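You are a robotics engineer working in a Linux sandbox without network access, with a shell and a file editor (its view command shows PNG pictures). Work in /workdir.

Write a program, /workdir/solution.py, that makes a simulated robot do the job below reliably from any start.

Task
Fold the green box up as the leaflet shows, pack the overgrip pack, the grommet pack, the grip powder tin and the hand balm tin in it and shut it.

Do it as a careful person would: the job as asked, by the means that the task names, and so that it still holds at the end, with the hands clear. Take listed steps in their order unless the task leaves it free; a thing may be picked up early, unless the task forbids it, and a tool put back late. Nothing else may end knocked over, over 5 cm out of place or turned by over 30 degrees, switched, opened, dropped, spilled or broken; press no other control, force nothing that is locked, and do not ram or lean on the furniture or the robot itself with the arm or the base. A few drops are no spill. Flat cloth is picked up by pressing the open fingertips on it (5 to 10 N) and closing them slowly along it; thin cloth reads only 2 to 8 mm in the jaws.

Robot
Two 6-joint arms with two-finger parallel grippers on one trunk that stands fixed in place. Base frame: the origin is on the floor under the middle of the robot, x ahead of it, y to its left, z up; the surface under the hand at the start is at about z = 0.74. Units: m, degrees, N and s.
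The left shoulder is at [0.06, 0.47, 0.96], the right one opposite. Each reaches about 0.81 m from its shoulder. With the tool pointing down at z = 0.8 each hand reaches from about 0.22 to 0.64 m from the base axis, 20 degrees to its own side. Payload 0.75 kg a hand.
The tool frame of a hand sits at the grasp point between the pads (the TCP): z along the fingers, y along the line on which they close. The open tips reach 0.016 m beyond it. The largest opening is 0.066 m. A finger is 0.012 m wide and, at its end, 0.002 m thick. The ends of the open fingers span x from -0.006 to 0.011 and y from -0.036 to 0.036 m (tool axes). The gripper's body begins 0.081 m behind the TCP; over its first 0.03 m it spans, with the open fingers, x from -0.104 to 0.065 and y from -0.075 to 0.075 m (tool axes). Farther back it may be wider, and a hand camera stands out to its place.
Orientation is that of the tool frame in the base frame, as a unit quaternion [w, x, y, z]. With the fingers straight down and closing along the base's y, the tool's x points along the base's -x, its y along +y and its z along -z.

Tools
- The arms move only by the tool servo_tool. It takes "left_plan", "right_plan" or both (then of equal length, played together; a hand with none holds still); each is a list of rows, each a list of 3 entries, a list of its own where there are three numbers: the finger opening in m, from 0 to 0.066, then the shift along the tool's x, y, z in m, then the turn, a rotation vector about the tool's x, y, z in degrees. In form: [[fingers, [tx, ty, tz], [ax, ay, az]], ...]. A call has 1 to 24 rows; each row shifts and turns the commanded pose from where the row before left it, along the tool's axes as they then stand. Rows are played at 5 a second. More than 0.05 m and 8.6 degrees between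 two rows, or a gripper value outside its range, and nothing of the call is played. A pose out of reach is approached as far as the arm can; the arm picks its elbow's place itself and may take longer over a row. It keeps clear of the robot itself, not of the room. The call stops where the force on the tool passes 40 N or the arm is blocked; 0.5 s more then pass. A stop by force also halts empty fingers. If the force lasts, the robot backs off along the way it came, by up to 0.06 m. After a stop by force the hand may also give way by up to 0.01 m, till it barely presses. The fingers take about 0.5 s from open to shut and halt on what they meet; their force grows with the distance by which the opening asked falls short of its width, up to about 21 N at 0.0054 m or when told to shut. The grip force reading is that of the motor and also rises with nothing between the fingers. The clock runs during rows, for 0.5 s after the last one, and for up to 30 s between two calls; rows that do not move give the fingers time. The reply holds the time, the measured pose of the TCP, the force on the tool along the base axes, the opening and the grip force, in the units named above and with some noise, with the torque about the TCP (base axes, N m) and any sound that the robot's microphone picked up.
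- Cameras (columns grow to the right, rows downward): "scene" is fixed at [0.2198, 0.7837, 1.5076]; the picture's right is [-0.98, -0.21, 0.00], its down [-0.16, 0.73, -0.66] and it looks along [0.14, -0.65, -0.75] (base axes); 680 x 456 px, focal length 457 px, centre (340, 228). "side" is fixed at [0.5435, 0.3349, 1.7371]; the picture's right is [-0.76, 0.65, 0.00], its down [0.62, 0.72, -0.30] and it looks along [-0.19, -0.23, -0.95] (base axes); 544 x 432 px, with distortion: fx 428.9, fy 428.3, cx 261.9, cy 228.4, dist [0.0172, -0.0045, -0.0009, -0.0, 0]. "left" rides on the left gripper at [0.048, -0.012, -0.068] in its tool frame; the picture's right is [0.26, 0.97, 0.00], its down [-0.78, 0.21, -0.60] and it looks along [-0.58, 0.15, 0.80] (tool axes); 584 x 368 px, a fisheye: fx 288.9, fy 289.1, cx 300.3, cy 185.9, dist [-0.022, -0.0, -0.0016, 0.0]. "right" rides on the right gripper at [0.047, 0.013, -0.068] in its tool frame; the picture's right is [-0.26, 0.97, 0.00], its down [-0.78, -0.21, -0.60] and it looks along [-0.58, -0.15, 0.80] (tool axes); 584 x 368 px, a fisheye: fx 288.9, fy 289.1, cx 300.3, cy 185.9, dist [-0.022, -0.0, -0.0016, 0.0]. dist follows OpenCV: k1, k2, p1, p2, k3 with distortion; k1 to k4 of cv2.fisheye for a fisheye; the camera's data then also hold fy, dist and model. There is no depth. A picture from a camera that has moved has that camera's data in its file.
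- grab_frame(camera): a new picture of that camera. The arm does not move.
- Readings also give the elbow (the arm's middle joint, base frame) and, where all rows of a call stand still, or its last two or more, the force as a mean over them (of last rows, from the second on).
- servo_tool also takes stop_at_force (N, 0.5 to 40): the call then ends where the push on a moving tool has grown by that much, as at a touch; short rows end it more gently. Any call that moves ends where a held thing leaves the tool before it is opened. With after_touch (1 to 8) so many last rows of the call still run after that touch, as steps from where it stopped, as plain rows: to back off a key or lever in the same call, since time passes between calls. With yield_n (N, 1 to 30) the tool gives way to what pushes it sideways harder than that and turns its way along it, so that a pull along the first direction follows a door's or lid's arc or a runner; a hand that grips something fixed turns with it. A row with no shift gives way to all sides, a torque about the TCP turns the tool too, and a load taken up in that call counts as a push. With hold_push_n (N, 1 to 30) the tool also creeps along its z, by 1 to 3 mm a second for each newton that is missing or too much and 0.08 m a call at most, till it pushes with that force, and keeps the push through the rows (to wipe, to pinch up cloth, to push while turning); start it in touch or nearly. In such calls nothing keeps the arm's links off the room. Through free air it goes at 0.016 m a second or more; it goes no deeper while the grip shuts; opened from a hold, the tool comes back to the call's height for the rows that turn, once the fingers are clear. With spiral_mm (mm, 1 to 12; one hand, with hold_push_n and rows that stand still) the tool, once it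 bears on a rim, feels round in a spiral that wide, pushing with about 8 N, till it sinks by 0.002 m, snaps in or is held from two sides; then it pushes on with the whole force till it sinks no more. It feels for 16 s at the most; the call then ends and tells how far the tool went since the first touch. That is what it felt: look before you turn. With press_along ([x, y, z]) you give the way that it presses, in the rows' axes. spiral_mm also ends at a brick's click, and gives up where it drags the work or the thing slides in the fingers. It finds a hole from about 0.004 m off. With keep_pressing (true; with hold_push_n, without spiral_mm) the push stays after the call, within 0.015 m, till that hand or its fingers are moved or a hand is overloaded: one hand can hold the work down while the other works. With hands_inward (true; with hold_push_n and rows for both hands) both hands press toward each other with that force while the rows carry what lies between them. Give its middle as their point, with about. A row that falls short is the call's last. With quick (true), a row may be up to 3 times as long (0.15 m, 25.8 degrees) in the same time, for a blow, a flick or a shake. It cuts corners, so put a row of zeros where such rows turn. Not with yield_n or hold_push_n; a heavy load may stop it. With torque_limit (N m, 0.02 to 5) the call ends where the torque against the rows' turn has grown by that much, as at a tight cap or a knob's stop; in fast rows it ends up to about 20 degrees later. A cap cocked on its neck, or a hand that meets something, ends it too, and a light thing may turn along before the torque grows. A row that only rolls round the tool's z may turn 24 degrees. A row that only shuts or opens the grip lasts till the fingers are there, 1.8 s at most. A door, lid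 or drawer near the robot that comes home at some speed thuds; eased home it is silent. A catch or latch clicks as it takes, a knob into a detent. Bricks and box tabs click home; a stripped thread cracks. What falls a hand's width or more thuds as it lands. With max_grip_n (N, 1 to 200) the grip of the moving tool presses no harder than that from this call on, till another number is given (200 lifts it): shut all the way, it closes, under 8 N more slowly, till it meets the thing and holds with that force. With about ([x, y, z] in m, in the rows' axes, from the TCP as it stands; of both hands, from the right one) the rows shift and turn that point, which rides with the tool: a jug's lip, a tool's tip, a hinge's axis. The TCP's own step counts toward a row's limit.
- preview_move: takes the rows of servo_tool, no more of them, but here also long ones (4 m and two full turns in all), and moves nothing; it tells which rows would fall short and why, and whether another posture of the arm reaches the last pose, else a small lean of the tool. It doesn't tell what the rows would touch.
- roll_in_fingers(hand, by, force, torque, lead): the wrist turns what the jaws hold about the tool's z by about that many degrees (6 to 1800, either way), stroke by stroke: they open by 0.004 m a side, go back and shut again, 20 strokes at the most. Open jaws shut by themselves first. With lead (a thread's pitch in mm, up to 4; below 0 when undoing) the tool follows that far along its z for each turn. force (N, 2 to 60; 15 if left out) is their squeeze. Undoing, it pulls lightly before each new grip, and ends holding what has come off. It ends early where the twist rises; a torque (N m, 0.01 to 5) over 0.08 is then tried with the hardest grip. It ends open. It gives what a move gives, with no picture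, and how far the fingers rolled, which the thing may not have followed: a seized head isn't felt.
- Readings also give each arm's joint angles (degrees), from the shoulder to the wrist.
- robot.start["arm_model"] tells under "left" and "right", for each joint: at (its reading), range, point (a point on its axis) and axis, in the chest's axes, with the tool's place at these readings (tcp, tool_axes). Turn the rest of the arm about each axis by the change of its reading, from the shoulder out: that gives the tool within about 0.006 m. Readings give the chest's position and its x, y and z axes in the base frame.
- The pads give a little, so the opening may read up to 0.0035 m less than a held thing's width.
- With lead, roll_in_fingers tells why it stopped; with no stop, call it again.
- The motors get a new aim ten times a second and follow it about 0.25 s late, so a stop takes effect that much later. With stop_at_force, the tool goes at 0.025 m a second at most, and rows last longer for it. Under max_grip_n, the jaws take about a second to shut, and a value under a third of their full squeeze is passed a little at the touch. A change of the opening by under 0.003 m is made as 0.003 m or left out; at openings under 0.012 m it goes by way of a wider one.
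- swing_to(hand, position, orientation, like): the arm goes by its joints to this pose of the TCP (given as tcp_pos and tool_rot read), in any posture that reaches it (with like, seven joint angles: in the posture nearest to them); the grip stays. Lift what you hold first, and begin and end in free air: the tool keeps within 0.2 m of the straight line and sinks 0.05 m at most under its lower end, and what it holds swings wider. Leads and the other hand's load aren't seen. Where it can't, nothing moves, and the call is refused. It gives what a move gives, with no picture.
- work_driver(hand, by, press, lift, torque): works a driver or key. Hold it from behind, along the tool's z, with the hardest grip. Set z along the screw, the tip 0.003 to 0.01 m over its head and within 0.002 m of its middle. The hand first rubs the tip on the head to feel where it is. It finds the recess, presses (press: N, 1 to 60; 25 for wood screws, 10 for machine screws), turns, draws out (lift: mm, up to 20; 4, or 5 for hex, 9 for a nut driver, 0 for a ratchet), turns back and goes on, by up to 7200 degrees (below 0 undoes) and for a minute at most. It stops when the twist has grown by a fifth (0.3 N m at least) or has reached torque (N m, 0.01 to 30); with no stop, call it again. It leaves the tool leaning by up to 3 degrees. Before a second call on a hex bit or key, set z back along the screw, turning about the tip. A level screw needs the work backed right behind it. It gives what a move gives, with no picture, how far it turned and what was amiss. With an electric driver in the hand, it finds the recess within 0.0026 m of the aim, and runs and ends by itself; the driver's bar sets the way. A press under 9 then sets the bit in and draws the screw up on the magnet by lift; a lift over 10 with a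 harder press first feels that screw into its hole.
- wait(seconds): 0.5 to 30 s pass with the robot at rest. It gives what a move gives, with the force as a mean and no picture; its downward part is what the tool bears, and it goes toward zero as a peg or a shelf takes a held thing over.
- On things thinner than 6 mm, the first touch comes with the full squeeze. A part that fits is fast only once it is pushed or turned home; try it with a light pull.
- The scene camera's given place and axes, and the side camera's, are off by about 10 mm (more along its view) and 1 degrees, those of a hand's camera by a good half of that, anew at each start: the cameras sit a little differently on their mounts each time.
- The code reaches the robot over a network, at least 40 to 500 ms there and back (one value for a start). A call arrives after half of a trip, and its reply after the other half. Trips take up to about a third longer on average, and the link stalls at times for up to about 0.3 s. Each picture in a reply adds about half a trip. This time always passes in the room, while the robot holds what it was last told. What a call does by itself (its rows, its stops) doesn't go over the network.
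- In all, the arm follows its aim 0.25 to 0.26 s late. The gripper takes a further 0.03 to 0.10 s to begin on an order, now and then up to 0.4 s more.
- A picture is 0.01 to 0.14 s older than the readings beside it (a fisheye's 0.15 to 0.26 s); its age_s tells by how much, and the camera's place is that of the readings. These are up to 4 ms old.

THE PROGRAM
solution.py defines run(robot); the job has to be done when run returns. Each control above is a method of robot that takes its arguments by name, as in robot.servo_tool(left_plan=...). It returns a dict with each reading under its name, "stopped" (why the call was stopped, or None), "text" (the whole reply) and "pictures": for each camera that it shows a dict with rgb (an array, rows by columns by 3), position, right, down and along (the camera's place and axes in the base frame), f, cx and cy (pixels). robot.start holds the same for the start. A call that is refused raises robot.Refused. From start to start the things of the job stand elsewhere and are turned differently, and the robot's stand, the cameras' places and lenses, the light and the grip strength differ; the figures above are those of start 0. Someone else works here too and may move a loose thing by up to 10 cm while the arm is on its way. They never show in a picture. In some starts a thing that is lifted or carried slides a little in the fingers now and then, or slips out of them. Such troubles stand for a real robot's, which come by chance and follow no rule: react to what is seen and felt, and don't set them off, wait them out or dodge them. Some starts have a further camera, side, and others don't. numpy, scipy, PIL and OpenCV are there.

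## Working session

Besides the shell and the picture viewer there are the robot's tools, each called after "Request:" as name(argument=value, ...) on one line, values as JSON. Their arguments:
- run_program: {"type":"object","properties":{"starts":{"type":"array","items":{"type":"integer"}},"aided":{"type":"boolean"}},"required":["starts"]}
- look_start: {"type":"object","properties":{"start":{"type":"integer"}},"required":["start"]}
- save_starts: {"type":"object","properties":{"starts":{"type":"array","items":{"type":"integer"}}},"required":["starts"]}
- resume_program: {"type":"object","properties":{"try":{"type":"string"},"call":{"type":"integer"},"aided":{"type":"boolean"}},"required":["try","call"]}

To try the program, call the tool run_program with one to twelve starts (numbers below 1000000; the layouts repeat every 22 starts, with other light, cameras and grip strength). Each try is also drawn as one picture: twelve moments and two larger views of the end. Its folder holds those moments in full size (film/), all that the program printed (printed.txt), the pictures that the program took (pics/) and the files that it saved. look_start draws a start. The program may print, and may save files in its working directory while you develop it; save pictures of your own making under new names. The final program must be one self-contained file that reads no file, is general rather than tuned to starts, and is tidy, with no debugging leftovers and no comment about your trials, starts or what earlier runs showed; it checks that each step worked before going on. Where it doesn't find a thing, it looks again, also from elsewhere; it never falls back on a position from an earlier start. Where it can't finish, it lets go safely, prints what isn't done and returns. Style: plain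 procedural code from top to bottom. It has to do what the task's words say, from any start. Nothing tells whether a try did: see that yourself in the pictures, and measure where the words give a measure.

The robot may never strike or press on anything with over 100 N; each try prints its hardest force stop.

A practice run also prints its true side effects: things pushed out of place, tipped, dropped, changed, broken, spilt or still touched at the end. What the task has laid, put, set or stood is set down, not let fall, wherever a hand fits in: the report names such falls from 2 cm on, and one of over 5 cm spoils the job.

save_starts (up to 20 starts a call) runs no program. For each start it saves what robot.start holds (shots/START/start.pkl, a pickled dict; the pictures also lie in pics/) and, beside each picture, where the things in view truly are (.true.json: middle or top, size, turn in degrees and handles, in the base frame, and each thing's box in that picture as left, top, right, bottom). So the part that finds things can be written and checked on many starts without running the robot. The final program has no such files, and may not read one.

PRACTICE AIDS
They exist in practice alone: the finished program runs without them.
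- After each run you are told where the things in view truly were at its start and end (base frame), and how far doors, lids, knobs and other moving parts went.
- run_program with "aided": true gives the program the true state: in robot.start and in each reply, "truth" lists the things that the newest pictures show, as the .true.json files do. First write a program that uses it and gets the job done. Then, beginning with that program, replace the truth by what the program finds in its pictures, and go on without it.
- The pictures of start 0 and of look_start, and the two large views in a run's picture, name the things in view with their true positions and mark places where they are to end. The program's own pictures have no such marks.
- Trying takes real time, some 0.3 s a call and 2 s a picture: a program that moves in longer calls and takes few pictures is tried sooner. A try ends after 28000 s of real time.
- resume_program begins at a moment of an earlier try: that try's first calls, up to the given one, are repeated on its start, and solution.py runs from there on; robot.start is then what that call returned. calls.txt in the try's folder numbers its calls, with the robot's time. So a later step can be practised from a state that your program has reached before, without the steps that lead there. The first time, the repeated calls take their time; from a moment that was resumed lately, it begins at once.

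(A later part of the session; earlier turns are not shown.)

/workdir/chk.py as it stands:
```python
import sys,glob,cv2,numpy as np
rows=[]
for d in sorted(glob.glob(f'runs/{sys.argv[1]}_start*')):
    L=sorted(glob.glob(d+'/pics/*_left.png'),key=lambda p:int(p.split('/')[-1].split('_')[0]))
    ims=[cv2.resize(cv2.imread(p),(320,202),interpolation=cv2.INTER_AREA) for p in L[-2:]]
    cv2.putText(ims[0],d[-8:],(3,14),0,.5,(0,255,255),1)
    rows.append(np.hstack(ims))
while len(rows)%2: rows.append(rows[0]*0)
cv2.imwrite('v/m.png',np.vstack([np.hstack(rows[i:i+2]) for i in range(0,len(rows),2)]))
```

Request:
run_program(starts=[225,236,237,238,239,240,241,242,243,244,245,246], aided=false)

```text
start 225: the program ran to its end; ended at 1613 s after 760 calls; force stops 0; side effects: none; picture: runs/080_start225/film.png
truly, at the start (base frame, m): green box middle [0.482, 0.248, 0.741], turned 5.0 degrees; overgrip pack middle [0.579, -0.022, 0.758], turned -86.0 degrees; green box inside top [0.482, 0.249, 0.743], turned 5.0 degrees; grommet pack middle [0.584, -0.101, 0.758], turned -86.0 degrees; grip powder tin middle [0.474, -0.026, 0.758], turned -86.0 degrees; hand balm tin middle [0.479, -0.106, 0.758], turned -86.0 degrees; green box left front ear middle [0.379, 0.135, 0.741], turned to -0.0 degrees (shut 90.0, open 0.0); green box left side middle [0.369, 0.237, 0.741], turned to -0.0 degrees (shut 90.0, open 0.0); green box front wall middle [0.491, 0.145, 0.741], turned to -0.0 degrees (shut 90.0, open 0.0); green box wall top middle [0.494, 0.115, 0.741], turned to -0.0 degrees (shut 90.0, open 0.0); green box inner wall middle [0.497, 0.086, 0.741], turned to -0.0 degrees (shut 90.0, open 0.0); green box left back ear middle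 [0.36, 0.339, 0.741], turned to 0.0 degrees (shut 90.0, open 0.0); green box back wall middle [0.472, 0.35, 0.741], turned to -0.0 degrees (shut 90.0, open 0.0); goods board middle [0.527, -0.063, 0.746], turned -86.0 degrees; green box right front ear middle [0.604, 0.156, 0.741], turned to -0.0 degrees (shut 90.0, open 0.0); green box right side middle [0.594, 0.258, 0.741], turned to -0.0 degrees (shut 90.0, open 0.0)
truly, at the end (base frame, m): green box middle [0.371, 0.101, 0.741], turned -9.0 degrees; green box inside top [0.372, 0.102, 0.743], turned -9.0 degrees; green box wall top middle [0.361, 0.028, 0.795], turned to 83.3 degrees (shut 90.0, open 0.0); green box lid middle [0.372, 0.107, 0.791], turned to 94.4 degrees (shut 90.0, open 0.0); green box front wall middle [0.36, 0.025, 0.768], turned to 89.5 degrees (shut 90.0, open 0.0); green box inner wall middle [0.361, 0.032, 0.769], turned to 95.9 degrees (shut 90.0, open 0.0); green box left lid wing middle [0.293, 0.117, 0.771], turned to 94.5 degrees (shut 90.0, open 0.0); green box lid flap middle [0.362, 0.036, 0.766], turned to 85.5 degrees (shut 90.0, open 0.0); green box left side middle [0.287, 0.113, 0.768], turned to 91.4 degrees (shut 90.0, open 0.0); green box back wall middle [0.383, 0.177, 0.768], turned to 88.3 degrees (shut 90.0, open 0.0); goods board middle [0.529, -0.063, 0.746], turned -86.0 degrees; green box right lid wing middle [0.452, 0.093, 0.771], turned to 94.6 degrees (shut 90.0, open 0.0); green box right side middle [0.457, 0.088, 0.768], turned to 89.7 degrees (shut 90.0, open 0.0); red t-shirt middle [0.717, -0.294, 0.772], its own corners (two of the hem, then the upper outer ends) [[0.796, -0.289, 0.741], [0.724, -0.298, 0.741], [0.668, -0.196, 0.741], [0.772, -0.371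, 0.741]], the middle of its top edge [0.633, -0.272, 0.745], 21% lying open
truly, parts that move: green box left front ear turns from 90 (shut) to 0 (open) degrees: -0 at the start, -21.9 to 146.2 on the way, 89.6 at the end; green box left side turns from 90 (shut) to 0 (open) degrees: -0 at the start, -0 to 146 on the way, 91.4 at the end; green box front wall turns from 90 (shut) to 0 (open) degrees: -0 at the start, -2.1 to 90.8 on the way, 89.5 at the end; green box wall top turns from 90 (shut) to 0 (open) degrees: -0 at the start, -0 to 96.4 on the way, 83.3 at the end; green box inner wall turns from 90 (shut) to 0 (open) degrees: -0 at the start, -0 to 109 on the way, 95.9 at the end; green box left back ear turns from 90 (shut) to 0 (open) degrees: 0 at the start, -22.2 to 149.9 on the way, 89.6 at the end; green box back wall turns from 90 (shut) to 0 (open) degrees: -0 at the start, -0.2 to 90.4 on the way, 88.3 at the end; green box right front ear turns from 90 (shut) to 0 (open) degrees: -0 at the start, -19.6 to 145.3 on the way, 89.6 at the end

start 236: the program ran to its end; ended at 1600 s after 796 calls; force stops 0; side effects: none; picture: runs/080_start236/film.png
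truly, at the start (base frame, m): green box middle [0.437, 0.128, 0.741], turned 19.0 degrees; overgrip pack middle [0.36, -0.214, 0.758], turned 8.0 degrees; green box inside top [0.436, 0.13, 0.743], turned 19.0 degrees; grommet pack middle [0.439, -0.203, 0.758], turned 8.0 degrees; grip powder tin middle [0.373, -0.319, 0.758], turned 8.0 degrees; hand balm tin middle [0.452, -0.307, 0.758], turned 8.0 degrees; green box left side middle [0.33, 0.092, 0.741], turned to -0.0 degrees (shut 90.0, open 0.0); green box left front ear middle [0.363, -0.005, 0.741], turned to -0.0 degrees (shut 90.0, open 0.0); green box front wall middle [0.47, 0.031, 0.741], turned to -0.0 degrees (shut 90.0, open 0.0); green box left back ear middle [0.297, 0.189, 0.741], turned to 0.0 degrees (shut 90.0, open 0.0); green box wall top middle [0.48, 0.002, 0.741], turned to -0.0 degrees (shut 90.0, open 0.0); green box inner wall middle [0.49, -0.025, 0.741], turned to 0.0 degrees (shut 90.0, open 0.0); green box back wall middle [0.404, 0.226, 0.741], turned to -0.0 degrees (shut 90.0, open 0.0); goods board middle [0.406, -0.263, 0.746], turned 8.0 degrees; green box right side middle [0.544, 0.165, 0.741], turned to -0.0 degrees (shut 90.0, open 0.0); green box right front ear middle [0.577, 0.068, 0.741], turned to -0.0 degrees (shut 90.0, open 0.0)
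truly, at the end (base frame, m): green box middle [0.362, 0.101, 0.741], turned -4.0 degrees; green box inside top [0.362, 0.103, 0.743], turned -4.0 degrees; goods board middle [0.406, -0.263, 0.746], turned 8.0 degrees; green box lid middle [0.363, 0.108, 0.791], turned to 94.4 degrees (shut 90.0, open 0.0); green box wall top middle [0.357, 0.028, 0.795], turned to 78.6 degrees (shut 90.0, open 0.0); green box front wall middle [0.357, 0.025, 0.768], turned to 89.6 degrees (shut 90.0, open 0.0); green box inner wall middle [0.357, 0.032, 0.77], turned to 100.5 degrees (shut 90.0, open 0.0); green box left lid wing middle [0.283, 0.111, 0.771], turned to 95.3 degrees (shut 90.0, open 0.0); green box left side middle [0.277, 0.107, 0.768], turned to 91.4 degrees (shut 90.0, open 0.0); green box back wall middle [0.367, 0.178, 0.768], turned to 88.2 degrees (shut 90.0, open 0.0); green box right side middle [0.449, 0.095, 0.768], turned to 89.7 degrees (shut 90.0, open 0.0)
truly, parts that move: green box left side turns from 90 (shut) to 0 (open) degrees: -0 at the start, -0 to 146.3 on the way, 91.4 at the end; green box left front ear turns from 90 (shut) to 0 (open) degrees: -0 at the start, -22.8 to 146.3 on the way, 89.6 at the end; green box front wall turns from 90 (shut) to 0 (open) degrees: -0 at the start, -0.1 to 90.8 on the way, 89.6 at the end; green box left back ear turns from 90 (shut) to 0 (open) degrees: 0 at the start, -23 to 149.2 on the way, 89.6 at the end; green box wall top turns from 90 (shut) to 0 (open) degrees: -0 at the start, -0 to 80.2 on the way, 78.6 at the end; green box inner wall turns from 90 (shut) to 0 (open) degrees: 0 at the start, -1.3 to 111.5 on the way, 100.5 at the end; green box back wall turns from 90 (shut) to 0 (open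) degrees: -0 at the start, -0.2 to 90.4 on the way, 88.2 at the end; green box right side turns from 90 (shut) to 0 (open) degrees: -0 at the start, -0 to 144.5 on the way, 89.7 at the end

start 237: the program ran to its end; ended at 1693 s after 810 calls; force stops 0; side effects: none; picture: runs/080_start237/film.png
truly, at the start (base frame, m): green box middle [0.393, 0.269, 0.741], turned 25.0 degrees; overgrip pack middle [0.364, -0.057, 0.758], turned 5.0 degrees; green box inside top [0.392, 0.271, 0.743], turned 25.0 degrees; grommet pack middle [0.444, -0.049, 0.758], turned 5.0 degrees; grip powder tin middle [0.372, -0.161, 0.758], turned 5.0 degrees; hand balm tin middle [0.452, -0.154, 0.758], turned 5.0 degrees; green box front wall middle [0.437, 0.176, 0.741], turned to -0.0 degrees (shut 90.0, open 0.0); green box left side middle [0.291, 0.22, 0.741], turned to -0.0 degrees (shut 90.0, open 0.0); goods board middle [0.407, -0.108, 0.746], turned 5.0 degrees; green box wall top middle [0.45, 0.149, 0.741], turned to -0.0 degrees (shut 90.0, open 0.0); green box left front ear middle [0.335, 0.128, 0.741], turned to -0.0 degrees (shut 90.0, open 0.0); green box inner wall middle [0.463, 0.122, 0.741], turned to -0.0 degrees (shut 90.0, open 0.0); green box back wall middle [0.349, 0.362, 0.741], turned to -0.0 degrees (shut 90.0, open 0.0); green box right side middle [0.495, 0.318, 0.741], turned to -0.0 degrees (shut 90.0, open 0.0); green box right front ear middle [0.539, 0.225, 0.741], turned to -0.0 degrees (shut 90.0, open 0.0); green box left back ear middle [0.247, 0.313, 0.741], turned to 0.0 degrees (shut 90.0, open 0.0)
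truly, at the end (base frame, m): green box middle [0.367, 0.105, 0.741], turned -7.0 degrees; green box inside top [0.368, 0.106, 0.743], turned -7.0 degrees; goods board middle [0.407, -0.108, 0.746], turned 5.0 degrees; green box lid middle [0.368, 0.112, 0.791], turned to 94.8 degrees (shut 90.0, open 0.0); green box wall top middle [0.358, 0.032, 0.795], turned to 78.3 degrees (shut 90.0, open 0.0); green box front wall middle [0.358, 0.029, 0.768], turned to 89.6 degrees (shut 90.0, open 0.0); green box left lid wing middle [0.289, 0.12, 0.771], turned to 96.2 degrees (shut 90.0, open 0.0); green box left side middle [0.282, 0.116, 0.768], turned to 91.4 degrees (shut 90.0, open 0.0); green box inner wall middle [0.359, 0.036, 0.77], turned to 100.7 degrees (shut 90.0, open 0.0); green box lid flap middle [0.359, 0.04, 0.766], turned to 84.9 degrees (shut 90.0, open 0.0); green box back wall middle [0.377, 0.182, 0.768], turned to 87.8 degrees (shut 90.0, open 0.0); green box right side middle [0.453, 0.094, 0.768], turned to 89.7 degrees (shut 90.0, open 0.0); red t-shirt middle [0.717, -0.294, 0.772], its own corners (two of the hem, then the upper outer ends) [[0.796, -0.289, 0.741], [0.724, -0.298, 0.741], [0.668, -0.196, 0.741], [0.772, -0.371, 0.741]], the middle of its top edge [0.633, -0.272, 0.745], 21% lying open
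truly, parts that move: green box front wall turns from 90 (shut) to 0 (open) degrees: -0 at the start, -0.1 to 91.5 on the way, 89.6 at the end; green box left side turns from 90 (shut) to 0 (open) degrees: -0 at the start, -0 to 147.2 on the way, 91.4 at the end; green box wall top turns from 90 (shut) to 0 (open) degrees: -0 at the start, -0 to 80.6 on the way, 78.3 at the end; green box left front ear turns from 90 (shut) to 0 (open) degrees: -0 at the start, -25.1 to 145.1 on the way, 89.6 at the end; green box inner wall turns from 90 (shut) to 0 (open) degrees: -0 at the start, -0 to 121.4 on the way, 100.7 at the end; green box back wall turns from 90 (shut) to 0 (open) degrees: -0 at the start, -0.9 to 90.2 on the way, 87.8 at the end; green box right side turns from 90 (shut) to 0 (open) degrees: -0 at the start, -0 to 144.6 on the way, 89.7 at the end; green box right front ear turns from 90 (shut) to 0 (open) degrees: -0 at the start, -18.2 to 145.8 on the way, 89.6 at the end

start 238: the program ran to its end; ended at 1481 s after 779 calls; force stops 0; side effects: none; picture: runs/080_start238/film.png
truly, at the start (base frame, m): green box middle [0.328, 0.17, 0.741], turned -13.0 degrees; overgrip pack middle [0.546, -0.14, 0.758], turned -101.0 degrees; green box inside top [0.329, 0.172, 0.743], turned -13.0 degrees; grommet pack middle [0.531, -0.219, 0.758], turned -101.0 degrees; grip powder tin middle [0.444, -0.118, 0.758], turned -101.0 degrees; hand balm tin middle [0.428, -0.197, 0.758], turned -101.0 degrees; green box front wall middle [0.305, 0.069, 0.741], turned to -0.0 degrees (shut 90.0, open 0.0); green box wall top middle [0.298, 0.04, 0.741], turned to -0.0 degrees (shut 90.0, open 0.0); green box left front ear middle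 [0.195, 0.096, 0.741], turned to -0.0 degrees (shut 90.0, open 0.0); green box inner wall middle [0.291, 0.012, 0.741], turned to -0.0 degrees (shut 90.0, open 0.0); green box left side middle [0.218, 0.196, 0.741], turned to -0.0 degrees (shut 90.0, open 0.0); goods board middle [0.485, -0.167, 0.746], turned -101.0 degrees; green box right front ear middle [0.415, 0.044, 0.741], turned to -0.0 degrees (shut 90.0, open 0.0); green box right side middle [0.438, 0.144, 0.741], turned to -0.0 degrees (shut 90.0, open 0.0); green box back wall middle [0.352, 0.27, 0.741], turned to -0.0 degrees (shut 90.0, open 0.0); green box left back ear middle [0.242, 0.296, 0.741], turned to 0.0 degrees (shut 90.0, open 0.0)
truly, at the end (base frame, m): green box middle [0.36, 0.097, 0.741], turned -7.0 degrees; green box inside top [0.36, 0.099, 0.743], turned -7.0 degrees; goods board middle [0.485, -0.167, 0.746], turned -101.0 degrees; green box lid middle [0.361, 0.104, 0.791], turned to 94.5 degrees (shut 90.0, open 0.0); green box wall top middle [0.351, 0.024, 0.795], turned to 80.5 degrees (shut 90.0, open 0.0); green box front wall middle [0.351, 0.021, 0.768], turned to 89.5 degrees (shut 90.0, open 0.0); green box left lid wing middle [0.281, 0.111, 0.771], turned to 95.3 degrees (shut 90.0, open 0.0); green box inner wall middle [0.352, 0.028, 0.769], turned to 98.7 degrees (shut 90.0, open 0.0); green box left side middle [0.275, 0.107, 0.768], turned to 91.0 degrees (shut 90.0, open 0.0); green box lid flap middle [0.352, 0.032, 0.766], turned to 85.3 degrees (shut 90.0, open 0.0); green box back wall middle [0.37, 0.174, 0.768], turned to 88.1 degrees (shut 90.0, open 0.0); green box right side middle [0.446, 0.086, 0.768], turned to 89.7 degrees (shut 90.0, open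 0.0); red t-shirt middle [0.667, -0.394, 0.772], its own corners (two of the hem, then the upper outer ends) [[0.746, -0.389, 0.741], [0.674, -0.398, 0.741], [0.618, -0.296, 0.741], [0.722, -0.471, 0.741]], the middle of its top edge [0.583, -0.372, 0.745], 21% lying open; box leaflet middle [0.694, 0.259, 0.873], turned -97.0 degrees
truly, parts that move: green box front wall turns from 90 (shut) to 0 (open) degrees: -0 at the start, -2.4 to 90.8 on the way, 89.5 at the end; green box wall top turns from 90 (shut) to 0 (open) degrees: -0 at the start, -0 to 96.8 on the way, 80.5 at the end; green box left front ear turns from 90 (shut) to 0 (open) degrees: -0 at the start, -23.5 to 146.3 on the way, 89.6 at the end; green box inner wall turns from 90 (shut) to 0 (open) degrees: -0 at the start, -0 to 100.2 on the way, 98.7 at the end; green box left side turns from 90 (shut) to 0 (open) degrees: -0 at the start, -0 to 146.5 on the way, 91 at the end; green box right front ear turns from 90 (shut) to 0 (open) degrees: -0 at the start, -21.3 to 146.3 on the way, 89.6 at the end; green box right side turns from 90 (shut) to 0 (open) degrees: -0 at the start, -0 to 145.8 on the way, 89.7 at the end; green box back wall turns from 90 (shut) to 0 (open) degrees: -0 at the start, -0.9 to 90.4 on the way, 88.1 at the end

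start 239: the program ran to its end; ended at 1614 s after 796 calls; force stops 0; side effects: none; picture: runs/080_start239/film.png
truly, at the start (base frame, m): green box middle [0.356, 0.1, 0.741], turned 16.0 degrees; overgrip pack middle [0.39, -0.296, 0.758], turned -159.0 degrees; green box inside top [0.355, 0.102, 0.743], turned 16.0 degrees; grommet pack middle [0.316, -0.325, 0.758], turned -159.0 degrees; grip powder tin middle [0.354, -0.198, 0.758], turned -159.0 degrees; hand balm tin middle [0.279, -0.227, 0.758], turned -159.0 degrees; green box front wall middle [0.384, 0.001, 0.741], turned to -0.0 degrees (shut 90.0, open 0.0); green box wall top middle [0.393, -0.028, 0.741], turned to -0.0 degrees (shut 90.0, open 0.0); green box left side middle [0.247, 0.069, 0.741], turned to -0.0 degrees (shut 90.0, open 0.0); green box left front ear middle [0.276, -0.03, 0.741], turned to -0.0 degrees (shut 90.0, open 0.0); green box inner wall middle [0.401, -0.056, 0.741], turned to -0.0 degrees (shut 90.0, open 0.0); green box right side middle [0.464, 0.132, 0.741], turned to -0.0 degrees (shut 90.0, open 0.0); green box right front ear middle [0.493, 0.033, 0.741], turned to -0.0 degrees (shut 90.0, open 0.0); green box back wall middle [0.327, 0.199, 0.741], turned to -0.0 degrees (shut 90.0, open 0.0); green box left back ear middle [0.218, 0.167, 0.741], turned to 0.0 degrees (shut 90.0, open 0.0); green box right back ear middle [0.436, 0.23, 0.741], turned to 0.0 degrees (shut 90.0, open 0.0)
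truly, at the end (base frame, m): green box middle [0.365, 0.098, 0.741], turned -7.0 degrees; green box inside top [0.365, 0.1, 0.743], turned -7.0 degrees; goods board middle [0.335, -0.259, 0.746], turned -159.0 degrees; green box wall top middle [0.356, 0.025, 0.795], turned to 81.7 degrees (shut 90.0, open 0.0); green box lid middle [0.366, 0.104, 0.791], turned to 94.0 degrees (shut 90.0, open 0.0); green box front wall middle [0.356, 0.022, 0.768], turned to 89.5 degrees (shut 90.0, open 0.0); green box inner wall middle [0.357, 0.029, 0.769], turned to 97.4 degrees (shut 90.0, open 0.0); green box left lid wing middle [0.286, 0.112, 0.771], turned to 95.7 degrees (shut 90.0, open 0.0); green box left side middle [0.28, 0.108, 0.768], turned to 91.4 degrees (shut 90.0, open 0.0); green box lid flap middle [0.357, 0.033, 0.766], turned to 85.9 degrees (shut 90.0, open 0.0); green box back wall middle [0.374, 0.175, 0.768], turned to 88.6 degrees (shut 90.0, open 0.0); green box right side middle [0.451, 0.088, 0.768], turned to 89.6 degrees (shut 90.0, open 0.0); box leaflet middle [0.686, 0.231, 0.873], turned -76.0 degrees; red t-shirt middle [0.667, -0.394, 0.772], its own corners (two of the hem, then the upper outer ends) [[0.746, -0.39, 0.741], [0.674, -0.398, 0.741], [0.618, -0.296, 0.741], [0.722, -0.471, 0.741]], the middle of its top edge [0.583, -0.372, 0.745], 21% lying open
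truly, parts that move: green box front wall turns from 90 (shut) to 0 (open) degrees: -0 at the start, -3.1 to 90.8 on the way, 89.5 at the end; green box wall top turns from 90 (shut) to 0 (open) degrees: -0 at the start, -0 to 96.3 on the way, 81.7 at the end; green box left side turns from 90 (shut) to 0 (open) degrees: -0 at the start, -0 to 147.5 on the way, 91.4 at the end; green box left front ear turns from 90 (shut) to 0 (open) degrees: -0 at the start, -26.3 to 147 on the way, 89.6 at the end; green box inner wall turns from 90 (shut) to 0 (open) degrees: -0 at the start, -0 to 109 on the way, 97.4 at the end; green box right side turns from 90 (shut) to 0 (open) degrees: -0 at the start, -0 to 145.1 on the way, 89.6 at the end; green box right front ear turns from 90 (shut) to 0 (open) degrees: -0 at the start, -19.3 to 146.3 on the way, 89.6 at the end; green box back wall turns from 90 (shut) to 0 (open) degrees: -0 at the start, -0.2 to 90.4 on the way, 88.6 at the end

start 240: the program ran to its end; ended at 1491 s after 743 calls; force stops 0; side effects: none; picture: runs/080_start240/film.png
truly, at the start (base frame, m): green box middle [0.405, 0.143, 0.741], turned 14.0 degrees; overgrip pack middle [0.295, -0.122, 0.758], turned -4.0 degrees; green box inside top [0.405, 0.145, 0.743], turned 14.0 degrees; grommet pack middle [0.375, -0.127, 0.758], turned -4.0 degrees; grip powder tin middle [0.286, -0.226, 0.758], turned -4.0 degrees; hand balm tin middle [0.366, -0.231, 0.758], turned -4.0 degrees; goods board middle [0.329, -0.179, 0.746], turned -4.0 degrees; green box left side middle [0.296, 0.115, 0.741], turned to -0.0 degrees (shut 90.0, open 0.0); green box left front ear middle [0.322, 0.016, 0.741], turned to -0.0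 degrees (shut 90.0, open 0.0); green box front wall middle [0.431, 0.043, 0.741], turned to -0.0 degrees (shut 90.0, open 0.0); green box left back ear middle [0.27, 0.214, 0.741], turned to 0.0 degrees (shut 90.0, open 0.0); green box wall top middle [0.439, 0.014, 0.741], turned to -0.0 degrees (shut 90.0, open 0.0); green box back wall middle [0.38, 0.243, 0.741], turned to -0.0 degrees (shut 90.0, open 0.0); green box inner wall middle [0.446, -0.014, 0.741], turned to -0.0 degrees (shut 90.0, open 0.0); green box right side middle [0.515, 0.171, 0.741], turned to -0.0 degrees (shut 90.0, open 0.0); green box right front ear middle [0.541, 0.072, 0.741], turned to -0.0 degrees (shut 90.0, open 0.0)
truly, at the end (base frame, m): green box middle [0.373, 0.091, 0.741], turned -8.0 degrees; green box inside top [0.373, 0.093, 0.743], turned -8.0 degrees; goods board middle [0.329, -0.18, 0.746], turned -4.0 degrees; green box wall top middle [0.364, 0.018, 0.795], turned to 78.4 degrees (shut 90.0, open 0.0); green box lid middle [0.374, 0.097, 0.791], turned to 93.9 degrees (shut 90.0, open 0.0); green box front wall middle [0.363, 0.015, 0.768], turned to 89.6 degrees (shut 90.0, open 0.0); green box inner wall middle [0.364, 0.022, 0.77], turned to 100.7 degrees (shut 90.0, open 0.0); green box left lid wing middle [0.294, 0.105, 0.771], turned to 95.8 degrees (shut 90.0, open 0.0); green box left side middle [0.288, 0.102, 0.768], turned to 90.6 degrees (shut 90.0, open 0.0); green box back wall middle [0.383, 0.167, 0.768], turned to 88.7 degrees (shut 90.0, open 0.0); green box right lid wing middle [0.453, 0.084, 0.771], turned to 95.2 degrees (shut 90.0, open 0.0); green box right side middle [0.459, 0.079, 0.768], turned to 89.6 degrees (shut 90.0, open 0.0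); red t-shirt middle [0.667, -0.344, 0.772], its own corners (two of the hem, then the upper outer ends) [[0.746, -0.339, 0.741], [0.674, -0.348, 0.741], [0.618, -0.246, 0.741], [0.722, -0.421, 0.741]], the middle of its top edge [0.583, -0.322, 0.745], 21% lying open; box leaflet middle [0.717, 0.183, 0.873], turned -99.0 degrees
truly, parts that move: green box left side turns from 90 (shut) to 0 (open) degrees: -0 at the start, -0 to 146 on the way, 90.6 at the end; green box left front ear turns from 90 (shut) to 0 (open) degrees: -0 at the start, -22 to 146.7 on the way, 89.6 at the end; green box front wall turns from 90 (shut) to 0 (open) degrees: -0 at the start, -0.5 to 90.7 on the way, 89.6 at the end; green box left back ear turns from 90 (shut) to 0 (open) degrees: 0 at the start, -22.3 to 149.2 on the way, 89.6 at the end; green box wall top turns from 90 (shut) to 0 (open) degrees: -0 at the start, -0 to 80.6 on the way, 78.4 at the end; green box back wall turns from 90 (shut) to 0 (open) degrees: -0 at the start, -1 to 90.4 on the way, 88.7 at the end; green box inner wall turns from 90 (shut) to 0 (open) degrees: -0 at the start, -0.1 to 124.2 on the way, 100.7 at the end; green box right side turns from 90 (shut) to 0 (open) degrees: -0 at the start, -0 to 145.4 on the way, 89.6 at the end

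start 241: the program ran to its end; ended at 1836 s after 806 calls; force stops 0; side effects: none; picture: runs/080_start241/film.png
truly, at the start (base frame, m): green box middle [0.317, 0.144, 0.741], turned -12.0 degrees; overgrip pack middle [0.442, -0.254, 0.758], turned -167.0 degrees; green box inside top [0.317, 0.146, 0.743], turned -12.0 degrees; grommet pack middle [0.364, -0.272, 0.758], turned -167.0 degrees; grip powder tin middle [0.419, -0.151, 0.758], turned -167.0 degrees; hand balm tin middle [0.341, -0.17, 0.758], turned -167.0 degrees; goods board middle [0.392, -0.209, 0.746], turned -167.0 degrees; green box front wall middle [0.295, 0.044, 0.741], turned to -0.0 degrees (shut 90.0, open 0.0); green box wall top middle [0.288, 0.014, 0.741], turned to -0.0 degrees (shut 90.0, open 0.0); green box inner wall middle [0.282, -0.014, 0.741], turned to -0.0 degrees (shut 90.0, open 0.0); green box left front ear middle [0.184, 0.069, 0.741], turned to -0.0 degrees (shut 90.0, open 0.0); green box right front ear middle [0.405, 0.02, 0.741], turned to -0.0 degrees (shut 90.0, open 0.0); green box left side middle [0.206, 0.169, 0.741], turned to -0.0 degrees (shut 90.0, open 0.0); green box right side middle [0.427, 0.12, 0.741], turned to -0.0 degrees (shut 90.0, open 0.0); green box back wall middle [0.339, 0.245, 0.741], turned to -0.0 degrees (shut 90.0, open 0.0); green box left back ear middle [0.229, 0.269, 0.741], turned to 0.0 degrees (shut 90.0, open 0.0)
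truly, at the end (base frame, m): green box inside top [0.374, 0.106, 0.743], turned -6.0 degrees; goods board middle [0.392, -0.209, 0.746], turned -167.0 degrees; green box lid middle [0.375, 0.111, 0.791], turned to 94.9 degrees (shut 90.0, open 0.0); green box wall top middle [0.366, 0.031, 0.795], turned to 80.5 degrees (shut 90.0, open 0.0); green box front wall middle [0.366, 0.028, 0.768], turned to 89.6 degrees (shut 90.0, open 0.0); green box left lid wing middle [0.294, 0.118, 0.771], turned to 91.4 degrees (shut 90.0, open 0.0); green box left side middle [0.289, 0.113, 0.768], turned to 91.4 degrees (shut 90.0, open 0.0); green box inner wall middle [0.367, 0.035, 0.769], turned to 98.6 degrees (shut 90.0, open 0.0); green box lid flap middle [0.367, 0.04, 0.766], turned to 84.9 degrees (shut 90.0, open 0.0); green box back wall middle [0.382, 0.182, 0.768], turned to 87.8 degrees (shut 90.0, open 0.0); green box right side middle [0.46, 0.095, 0.768], turned to 89.7 degrees (shut 90.0, open 0.0); box leaflet middle [0.669, 0.209, 0.873], turned -98.0 degrees; red t-shirt middle [0.667, -0.394, 0.772], its own corners (two of the hem, then the upper outer ends) [[0.746, -0.389, 0.741], [0.674, -0.398, 0.741], [0.618, -0.296, 0.741], [0.722, -0.471, 0.741]], the middle of its top edge [0.583, -0.372, 0.745], 21% lying open
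truly, parts that move: green box front wall turns from 90 (shut) to 0 (open) degrees: -0 at the start, -0.4 to 91.2 on the way, 89.6 at the end; green box wall top turns from 90 (shut) to 0 (open) degrees: -0 at the start, -0 to 82.3 on the way, 80.5 at the end; green box inner wall turns from 90 (shut) to 0 (open) degrees: -0 at the start, -0 to 123.5 on the way, 98.6 at the end; green box left front ear turns from 90 (shut) to 0 (open) degrees: -0 at the start, -25.2 to 146.9 on the way, 89.6 at the end; green box right front ear turns from 90 (shut) to 0 (open) degrees: -0 at the start, -19.5 to 147.1 on the way, 89.6 at the end; green box left side turns from 90 (shut) to 0 (open) degrees: -0 at the start, -0 to 147.2 on the way, 91.4 at the end; green box right side turns from 90 (shut) to 0 (open) degrees: -0 at the start, -0 to 145.1 on the way, 89.7 at the end; green box back wall turns from 90 (shut) to 0 (open) degrees: -0 at the start, -0.9 to 90.4 on the way, 87.8 at the end

start 242: the program ran to its end; ended at 1625 s after 812 calls; force stops 1, the hardest at 40 N; side effects: none; picture: runs/080_start242/film.png
truly, at the start (base frame, m): green box middle [0.35, 0.233, 0.741], turned -27.0 degrees; overgrip pack middle [0.346, -0.09, 0.758], turned -2.0 degrees; green box inside top [0.35, 0.234, 0.743], turned -27.0 degrees; grommet pack middle [0.426, -0.092, 0.758], turned -2.0 degrees; grip powder tin middle [0.342, -0.195, 0.758], turned -2.0 degrees; hand balm tin middle [0.422, -0.197, 0.758], turned -2.0 degrees; green box front wall middle [0.303, 0.141, 0.741], turned to -0.0 degrees (shut 90.0, open 0.0); green box wall top middle [0.289, 0.114, 0.741], turned to -0.0 degrees (shut 90.0, open 0.0); green box inner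 wall middle [0.276, 0.088, 0.741], turned to -0.0 degrees (shut 90.0, open 0.0); goods board middle [0.383, -0.146, 0.746], turned -2.0 degrees; green box right front ear middle [0.404, 0.09, 0.741], turned to -0.0 degrees (shut 90.0, open 0.0); green box left front ear middle [0.202, 0.193, 0.741], turned to -0.0 degrees (shut 90.0, open 0.0); green box right side middle [0.451, 0.182, 0.741], turned to -0.0 degrees (shut 90.0, open 0.0); green box left side middle [0.249, 0.284, 0.741], turned to -0.0 degrees (shut 90.0, open 0.0); green box back wall middle [0.396, 0.325, 0.741], turned to -0.0 degrees (shut 90.0, open 0.0); green box right back ear middle [0.497, 0.273, 0.741], turned to 0.0 degrees (shut 90.0, open 0.0)
truly, at the end (base frame, m): green box middle [0.363, 0.102, 0.741], turned -9.0 degrees; green box inside top [0.363, 0.104, 0.743], turned -9.0 degrees; goods board middle [0.383, -0.146, 0.746], turned -2.0 degrees; green box wall top middle [0.351, 0.029, 0.795], turned to 83.6 degrees (shut 90.0, open 0.0); green box lid middle [0.364, 0.109, 0.791], turned to 94.8 degrees (shut 90.0, open 0.0); green box front wall middle [0.351, 0.026, 0.768], turned to 89.5 degrees (shut 90.0, open 0.0); green box inner wall middle [0.352, 0.033, 0.769], turned to 95.6 degrees (shut 90.0, open 0.0); green box left lid wing middle [0.284, 0.12, 0.771], turned to 94.0 degrees (shut 90.0, open 0.0); green box left side middle [0.278, 0.116, 0.768], turned to 91.2 degrees (shut 90.0, open 0.0); green box back wall middle [0.375, 0.179, 0.768], turned to 87.8 degrees (shut 90.0, open 0.0); green box right side middle [0.448, 0.088, 0.768], turned to 89.7 degrees (shut 90.0, open 0.0); red t-shirt middle [0.617, -0.344, 0.772], its own corners (two of the hem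, then the upper outer ends) [[0.696, -0.34, 0.741], [0.624, -0.348, 0.741], [0.568, -0.246, 0.741], [0.672, -0.421, 0.741]], the middle of its top edge [0.533, -0.322, 0.745], 21% lying open; box leaflet middle [0.64, 0.123, 0.873], turned -102.0 degrees
truly, parts that move: green box front wall turns from 90 (shut) to 0 (open) degrees: -0 at the start, -0.1 to 90.7 on the way, 89.5 at the end; green box wall top turns from 90 (shut) to 0 (open) degrees: -0 at the start, -0 to 97.4 on the way, 83.6 at the end; green box inner wall turns from 90 (shut) to 0 (open) degrees: -0 at the start, -1.2 to 105.8 on the way, 95.6 at the end; green box right front ear turns from 90 (shut) to 0 (open) degrees: -0 at the start, -15 to 143.9 on the way, 89.6 at the end; green box left front ear turns from 90 (shut) to 0 (open) degrees: -0 at the start, -23.3 to 148.6 on the way, 89.6 at the end; green box right side turns from 90 (shut) to 0 (open) degrees: -0 at the start, -0 to 143.5 on the way, 89.7 at the end; green box left side turns from 90 (shut) to 0 (open) degrees: -0 at the start, -0 to 146.5 on the way, 91.2 at the end; green box back wall turns from 90 (shut) to 0 (open) degrees: -0 at the start, -0.1 to 89 on the way, 87.8 at the end

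start 243: the program ran to its end; ended at 1449 s after 746 calls; force stops 0; side effects: none; picture: runs/080_start243/film.png
truly, at the start (base frame, m): green box middle [0.375, 0.03, 0.741], turned 4.0 degrees; overgrip pack middle [0.418, -0.375, 0.758], turned 148.0 degrees; green box inside top [0.374, 0.032, 0.743], turned 4.0 degrees; grommet pack middle [0.35, -0.332, 0.758], turned 148.0 degrees; grip powder tin middle [0.475, -0.287, 0.758], turned 148.0 degrees; hand balm tin middle [0.407, -0.244, 0.758], turned 148.0 degrees; green box left side middle [0.262, 0.022, 0.741], turned to -0.0 degrees (shut 90.0, open 0.0); green box left front ear middle [0.269, -0.08, 0.741], turned to -0.0 degrees (shut 90.0, open 0.0); green box left back ear middle [0.255, 0.125, 0.741], turned to 0.0 degrees (shut 90.0, open 0.0); green box front wall middle [0.382, -0.073, 0.741], turned to -0.0 degrees (shut 90.0, open 0.0); green box wall top middle [0.384, -0.103, 0.741], turned to -0.0 degrees (shut 90.0, open 0.0); green box back wall middle [0.367, 0.133, 0.741], turned to -0.0 degrees (shut 90.0, open 0.0); green box inner wall middle [0.386, -0.132, 0.741], turned to -0.0 degrees (shut 90.0, open 0.0); green box right side middle [0.487, 0.038, 0.741], turned to -0.0 degrees (shut 90.0, open 0.0); green box right front ear middle [0.494, -0.064, 0.741], turned to -0.0 degrees (shut 90.0, open 0.0); green box left lid wing middle [0.258, 0.227, 0.741], turned to 0.0 degrees (shut 90.0, open 0.0)
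truly, at the end (base frame, m): green box middle [0.364, 0.105, 0.741], turned -8.0 degrees; green box inside top [0.365, 0.107, 0.743], turned -8.0 degrees; green box lid middle [0.365, 0.112, 0.791], turned to 94.8 degrees (shut 90.0, open 0.0); goods board middle [0.415, -0.308, 0.746], turned 148.0 degrees; green box wall top middle [0.354, 0.033, 0.795], turned to 78.9 degrees (shut 90.0, open 0.0); green box front wall middle [0.354, 0.029, 0.768], turned to 89.6 degrees (shut 90.0, open 0.0); green box left lid wing middle [0.286, 0.121, 0.771], turned to 95.0 degrees (shut 90.0, open 0.0); green box left side middle [0.279, 0.117, 0.768], turned to 91.2 degrees (shut 90.0, open 0.0); green box inner wall middle [0.355, 0.036, 0.77], turned to 100.2 degrees (shut 90.0, open 0.0); green box lid flap middle [0.355, 0.041, 0.766], turned to 85.0 degrees (shut 90.0, open 0.0); green box back wall middle [0.375, 0.182, 0.768], turned to 87.8 degrees (shut 90.0, open 0.0); green box right lid wing middle [0.445, 0.099, 0.771], turned to 94.7 degrees (shut 90.0, open 0.0); green box right side middle [0.45, 0.093, 0.768], turned to 89.7 degrees (shut 90.0, open 0.0); box leaflet middle [0.674, 0.179, 0.873], turned -93.0 degrees
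truly, parts that move: green box left side turns from 90 (shut) to 0 (open) degrees: -0 at the start, -0 to 146.8 on the way, 91.2 at the end; green box left front ear turns from 90 (shut) to 0 (open) degrees: -0 at the start, -24 to 146.7 on the way, 89.6 at the end; green box left back ear turns from 90 (shut) to 0 (open) degrees: 0 at the start, -24.3 to 149 on the way, 89.5 at the end; green box front wall turns from 90 (shut) to 0 (open) degrees: -0 at the start, -1 to 90.7 on the way, 89.6 at the end; green box wall top turns from 90 (shut) to 0 (open) degrees: -0 at the start, -0 to 81.1 on the way, 78.9 at the end; green box back wall turns from 90 (shut) to 0 (open) degrees: -0 at the start, -1.4 to 89.4 on the way, 87.8 at the end; green box inner wall turns from 90 (shut) to 0 (open) degrees: -0 at the start, -0 to 121.8 on the way, 100.2 at the end; green box right side turns from 90 (shut) to 0 (open) degrees: -0 at the start, -0 to 143.9 on the way, 89.7 at the end

start 244: the program ran to its end; ended at 1684 s after 834 calls; force stops 0; side effects: none; picture: runs/080_start244/film.png
truly, at the start (base frame, m): green box middle [0.409, 0.314, 0.741], turned 8.0 degrees; overgrip pack middle [0.39, -0.138, 0.758], turned 153.0 degrees; green box inside top [0.409, 0.316, 0.743], turned 8.0 degrees; grommet pack middle [0.318, -0.102, 0.758], turned 153.0 degrees; grip powder tin middle [0.439, -0.045, 0.758], turned 153.0 degrees; hand balm tin middle [0.367, -0.009, 0.758], turned 153.0 degrees; goods board middle [0.38, -0.072, 0.746], turned 153.0 degrees; green box front wall middle [0.424, 0.212, 0.741], turned to -0.0 degrees (shut 90.0, open 0.0); green box wall top middle [0.429, 0.183, 0.741], turned to -0.0 degrees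 (shut 90.0, open 0.0); green box right side middle [0.521, 0.331, 0.741], turned to -0.0 degrees (shut 90.0, open 0.0); green box right front ear middle [0.536, 0.229, 0.741], turned to -0.0 degrees (shut 90.0, open 0.0); green box inner wall middle [0.433, 0.153, 0.741], turned to -0.0 degrees (shut 90.0, open 0.0); green box left side middle [0.297, 0.298, 0.741], turned to -0.0 degrees (shut 90.0, open 0.0); green box left front ear middle [0.312, 0.196, 0.741], turned to -0.0 degrees (shut 90.0, open 0.0); green box back wall middle [0.394, 0.416, 0.741], turned to -0.0 degrees (shut 90.0, open 0.0); green box right back ear middle [0.506, 0.432, 0.741], turned to 0.0 degrees (shut 90.0, open 0.0)
truly, at the end (base frame, m): green box middle [0.365, 0.146, 0.741], turned -8.0 degrees; green box inside top [0.365, 0.147, 0.743], turned -8.0 degrees; goods board middle [0.38, -0.074, 0.746], turned 154.0 degrees; green box lid middle [0.366, 0.151, 0.791], turned to 92.9 degrees (shut 90.0, open 0.0); green box wall top middle [0.355, 0.073, 0.795], turned to 78.8 degrees (shut 90.0, open 0.0); green box left lid wing middle [0.286, 0.159, 0.771], turned to 95.5 degrees (shut 90.0, open 0.0); green box left side middle [0.28, 0.157, 0.768], turned to 91.4 degrees (shut 90.0, open 0.0); green box inner wall middle [0.356, 0.077, 0.77], turned to 100.3 degrees (shut 90.0, open 0.0); green box back wall middle [0.376, 0.222, 0.768], turned to 89.7 degrees (shut 90.0, open 0.0); green box lid flap middle [0.356, 0.08, 0.766], turned to 87.2 degrees (shut 90.0, open 0.0); green box front wall middle [0.355, 0.07, 0.768], turned to 89.6 degrees (shut 90.0, open 0.0); green box right side middle [0.451, 0.134, 0.768], turned to 89.5 degrees (shut 90.0, open 0.0); red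 t-shirt middle [0.717, -0.244, 0.772], its own corners (two of the hem, then the upper outer ends) [[0.796, -0.24, 0.741], [0.724, -0.248, 0.741], [0.668, -0.146, 0.741], [0.772, -0.321, 0.741]], the middle of its top edge [0.633, -0.222, 0.745], 21% lying open; box leaflet middle [0.711, 0.247, 0.873], turned -103.0 degrees
truly, parts that move: green box front wall turns from 90 (shut) to 0 (open) degrees: -0 at the start, -0.6 to 90.9 on the way, 89.6 at the end; green box wall top turns from 90 (shut) to 0 (open) degrees: -0 at the start, -0 to 80.8 on the way, 78.8 at the end; green box right side turns from 90 (shut) to 0 (open) degrees: -0 at the start, -0 to 144.1 on the way, 89.5 at the end; green box right front ear turns from 90 (shut) to 0 (open) degrees: -0 at the start, -17.1 to 146.9 on the way, 89.6 at the end; green box inner wall turns from 90 (shut) to 0 (open) degrees: -0 at the start, -0.1 to 122.7 on the way, 100.3 at the end; green box left side turns from 90 (shut) to 0 (open) degrees: -0 at the start, -0 to 146.4 on the way, 91.4 at the end; green box left front ear turns from 90 (shut) to 0 (open) degrees: -0 at the start, -23.2 to 146.9 on the way, 89.6 at the end; green box back wall turns from 90 (shut) to 0 (open) degrees: -0 at the start, -0.8 to 90.5 on the way, 89.7 at the end

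start 245: the program ran to its end; ended at 1823 s after 869 calls; force stops 0; side effects: none; picture: runs/080_start245/film.png
truly, at the start (base frame, m): green box middle [0.34, 0.171, 0.741], turned -3.0 degrees; overgrip pack middle [0.483, -0.219, 0.758], turned -129.0 degrees; green box inside top [0.34, 0.172, 0.743], turned -3.0 degrees; grommet pack middle [0.432, -0.281, 0.758], turned -129.0 degrees; grip powder tin middle [0.404, -0.151, 0.758], turned -129.0 degrees; hand balm tin middle [0.353, -0.213, 0.758], turned -129.0 degrees; goods board middle [0.417, -0.214, 0.746], turned -129.0 degrees; green box inner wall middle [0.331, 0.008, 0.741], turned to -0.0 degrees (shut 90.0, open 0.0); green box wall top middle [0.333, 0.038, 0.741], turned to -0.0 degrees (shut 90.0, open 0.0); green box front wall middle [0.334, 0.068, 0.741], turned to -0.0 degrees (shut 90.0, open 0.0); green box left front ear middle [0.221, 0.075, 0.741], turned to -0.0 degrees (shut 90.0, open 0.0); red t-shirt middle [0.667, -0.394, 0.772], its own corners (two of the hem, then the upper outer ends) [[0.746, -0.39, 0.741], [0.674, -0.398, 0.741], [0.618, -0.296, 0.741], [0.722, -0.471, 0.741]], the middle of its top edge [0.583, -0.372, 0.745], 21% lying open; green box right front ear middle [0.447, 0.062, 0.741], turned to -0.0 degrees (shut 90.0, open 0.0); green box left side middle [0.227, 0.177, 0.741], turned to -0.0 degrees (shut 90.0, open 0.0); green box right side middle [0.453, 0.164, 0.741], turned to -0.0 degrees (shut 90.0, open 0.0); green box back wall middle [0.346, 0.274, 0.741], turned to -0.0 degrees (shut 90.0, open 0.0)
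truly, at the end (base frame, m): green box middle [0.37, 0.088, 0.741], turned -8.0 degrees; green box inside top [0.371, 0.09, 0.743], turned -8.0 degrees; goods board middle [0.417, -0.214, 0.746], turned -129.0 degrees; green box wall top middle [0.361, 0.015, 0.795], turned to 84.9 degrees (shut 90.0, open 0.0); green box lid middle [0.371, 0.095, 0.791], turned to 94.8 degrees (shut 90.0, open 0.0); green box front wall middle [0.36, 0.012, 0.768], turned to 89.5 degrees (shut 90.0, open 0.0); green box inner wall middle [0.361, 0.019, 0.769], turned to 94.3 degrees (shut 90.0, open 0.0); green box left lid wing middle [0.291, 0.103, 0.771], turned to 94.3 degrees (shut 90.0, open 0.0); green box lid flap middle [0.362, 0.023, 0.766], turned to 84.9 degrees (shut 90.0, open 0.0); green box left side middle [0.285, 0.099, 0.768], turned to 91.4 degrees (shut 90.0, open 0.0); green box back wall middle [0.381, 0.165, 0.768], turned to 87.8 degrees (shut 90.0, open 0.0); green box right side middle [0.456, 0.076, 0.768], turned to 89.7 degrees (shut 90.0, open 0.0); box leaflet middle [0.661, 0.228, 0.873], turned -88.0 degrees; red t-shirt middle [0.667, -0.394, 0.772], its own corners (two of the hem, then the upper outer ends) [[0.746, -0.39, 0.741], [0.674, -0.398, 0.741], [0.618, -0.296, 0.741], [0.722, -0.471, 0.741]], the middle of its top edge [0.583, -0.372, 0.745], 21% lying open
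truly, parts that move: green box inner wall turns from 90 (shut) to 0 (open) degrees: -0 at the start, -1.3 to 109.5 on the way, 94.3 at the end; green box wall top turns from 90 (shut) to 0 (open) degrees: -0 at the start, -0 to 97.3 on the way, 84.9 at the end; green box front wall turns from 90 (shut) to 0 (open) degrees: -0 at the start, -0.1 to 90.7 on the way, 89.5 at the end; green box left front ear turns from 90 (shut) to 0 (open) degrees: -0 at the start, -22.7 to 146.3 on the way, 89.6 at the end; green box right front ear turns from 90 (shut) to 0 (open) degrees: -0 at the start, -19.8 to 147.4 on the way, 89.6 at the end; green box left side turns from 90 (shut) to 0 (open) degrees: -0 at the start, -0 to 146.3 on the way, 91.4 at the end; green box right side turns from 90 (shut) to 0 (open) degrees: -0 at the start, -0 to 145.2 on the way, 89.7 at the end; green box back wall turns from 90 (shut) to 0 (open) degrees: -0 at the start, -0.4 to 90.4 on the way, 87.8 at the end

start 246: the program ran to its end; ended at 1450 s after 787 calls; force stops 0; side effects: none; picture: runs/080_start246/film.png
truly, at the start (base frame, m): green box middle [0.35, 0.266, 0.741], turned 9.0 degrees; overgrip pack middle [0.391, -0.137, 0.758], turned -170.0 degrees; green box inside top [0.35, 0.268, 0.743], turned 9.0 degrees; grommet pack middle [0.312, -0.151, 0.758], turned -170.0 degrees; grip powder tin middle [0.375, -0.033, 0.758], turned -170.0 degrees; hand balm tin middle [0.297, -0.047, 0.758], turned -170.0 degrees; goods board middle [0.344, -0.089, 0.746], turned -170.0 degrees; green box front wall middle [0.366, 0.164, 0.741], turned to -0.0 degrees (shut 90.0, open 0.0); green box left side middle [0.238, 0.248, 0.741], turned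 to -0.0 degrees (shut 90.0, open 0.0); green box wall top middle [0.371, 0.135, 0.741], turned to -0.0 degrees (shut 90.0, open 0.0); green box back wall middle [0.334, 0.368, 0.741], turned to -0.0 degrees (shut 90.0, open 0.0); green box right side middle [0.462, 0.284, 0.741], turned to -0.0 degrees (shut 90.0, open 0.0); green box left front ear middle [0.255, 0.147, 0.741], turned to -0.0 degrees (shut 90.0, open 0.0); green box inner wall middle [0.376, 0.106, 0.741], turned to -0.0 degrees (shut 90.0, open 0.0); green box right front ear middle [0.478, 0.183, 0.741], turned to -0.0 degrees (shut 90.0, open 0.0); green box left back ear middle [0.222, 0.35, 0.741], turned to 0.0 degrees (shut 90.0, open 0.0)
truly, at the end (base frame, m): green box middle [0.368, 0.125, 0.741], turned -6.0 degrees; green box inside top [0.368, 0.127, 0.743], turned -6.0 degrees; goods board middle [0.344, -0.089, 0.746], turned -170.0 degrees; green box lid middle [0.369, 0.131, 0.791], turned to 92.9 degrees (shut 90.0, open 0.0); green box wall top middle [0.36, 0.052, 0.795], turned to 78.9 degrees (shut 90.0, open 0.0); green box left lid wing middle [0.288, 0.137, 0.771], turned to 93.8 degrees (shut 90.0, open 0.0); green box left side middle [0.283, 0.135, 0.768], turned to 91.4 degrees (shut 90.0, open 0.0); green box inner wall middle [0.361, 0.056, 0.77], turned to 100.2 degrees (shut 90.0, open 0.0); green box front wall middle [0.36, 0.049, 0.768], turned to 89.6 degrees (shut 90.0, open 0.0); green box back wall middle [0.376, 0.202, 0.768], turned to 89.8 degrees (shut 90.0, open 0.0); green box right side middle [0.454, 0.116, 0.768], turned to 89.5 degrees (shut 90.0, open 0.0); red t-shirt middle [0.667, -0.294, 0.772], its own corners (two of the hem, then the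 upper outer ends) [[0.746, -0.289, 0.741], [0.674, -0.298, 0.741], [0.618, -0.196, 0.741], [0.722, -0.371, 0.741]], the middle of its top edge [0.583, -0.272, 0.745], 21% lying open
truly, parts that move: green box front wall turns from 90 (shut) to 0 (open) degrees: -0 at the start, -1.3 to 90.6 on the way, 89.6 at the end; green box left side turns from 90 (shut) to 0 (open) degrees: -0 at the start, -0 to 147.3 on the way, 91.4 at the end; green box wall top turns from 90 (shut) to 0 (open) degrees: -0 at the start, -0 to 80.8 on the way, 78.9 at the end; green box back wall turns from 90 (shut) to 0 (open) degrees: -0 at the start, -0.9 to 90.4 on the way, 89.8 at the end; green box right side turns from 90 (shut) to 0 (open) degrees: -0 at the start, -0 to 147.4 on the way, 89.5 at the end; green box left front ear turns from 90 (shut) to 0 (open) degrees: -0 at the start, -25.1 to 145.5 on the way, 89.6 at the end; green box inner wall turns from 90 (shut) to 0 (open) degrees: -0 at the start, -0 to 123.4 on the way, 100.2 at the end; green box right front ear turns from 90 (shut) to 0 (open) degrees: -0 at the start, -25.7 to 145.7 on the way, 89.6 at the end
```

```bash
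cd /workdir; python chk.py 080; cmp solution.py bak/final_4.py && echo "solution = final_4"; wc -c runs/080*/printed.txt | tail -13; grep -nE "tell\(|say\(|shot\(|pickle|truth|open\(|TODO|start [0-9]|run [0-9]" solution.py; head -22 solution.py
```

```text
solution = final_4
0 runs/080_start225/printed.txt
0 runs/080_start236/printed.txt
0 runs/080_start237/printed.txt
0 runs/080_start238/printed.txt
0 runs/080_start239/printed.txt
0 runs/080_start240/printed.txt
0 runs/080_start241/printed.txt
0 runs/080_start242/printed.txt
0 runs/080_start243/printed.txt
0 runs/080_start244/printed.txt
0 runs/080_start245/printed.txt
0 runs/080_start246/printed.txt
0 total
import re
from contextlib import contextmanager, suppress
from itertools import product

import cv2
import numpy as np
from scipy.ndimage import gaussian_filter1d

X, Y, Z = np.eye(3)
TABLE = 0.74
HANDS = ("left", "right")
OPEN = 0.066
DOWN = np.diag([-1.0, 1.0, -1.0])

# What the program knows at the moment: readings, commands and estimates.
S = {}


# ---------------------------------------------------------------- geometry

def turn(vector):
    """Rotation matrix of a rotation vector in degrees."""
```

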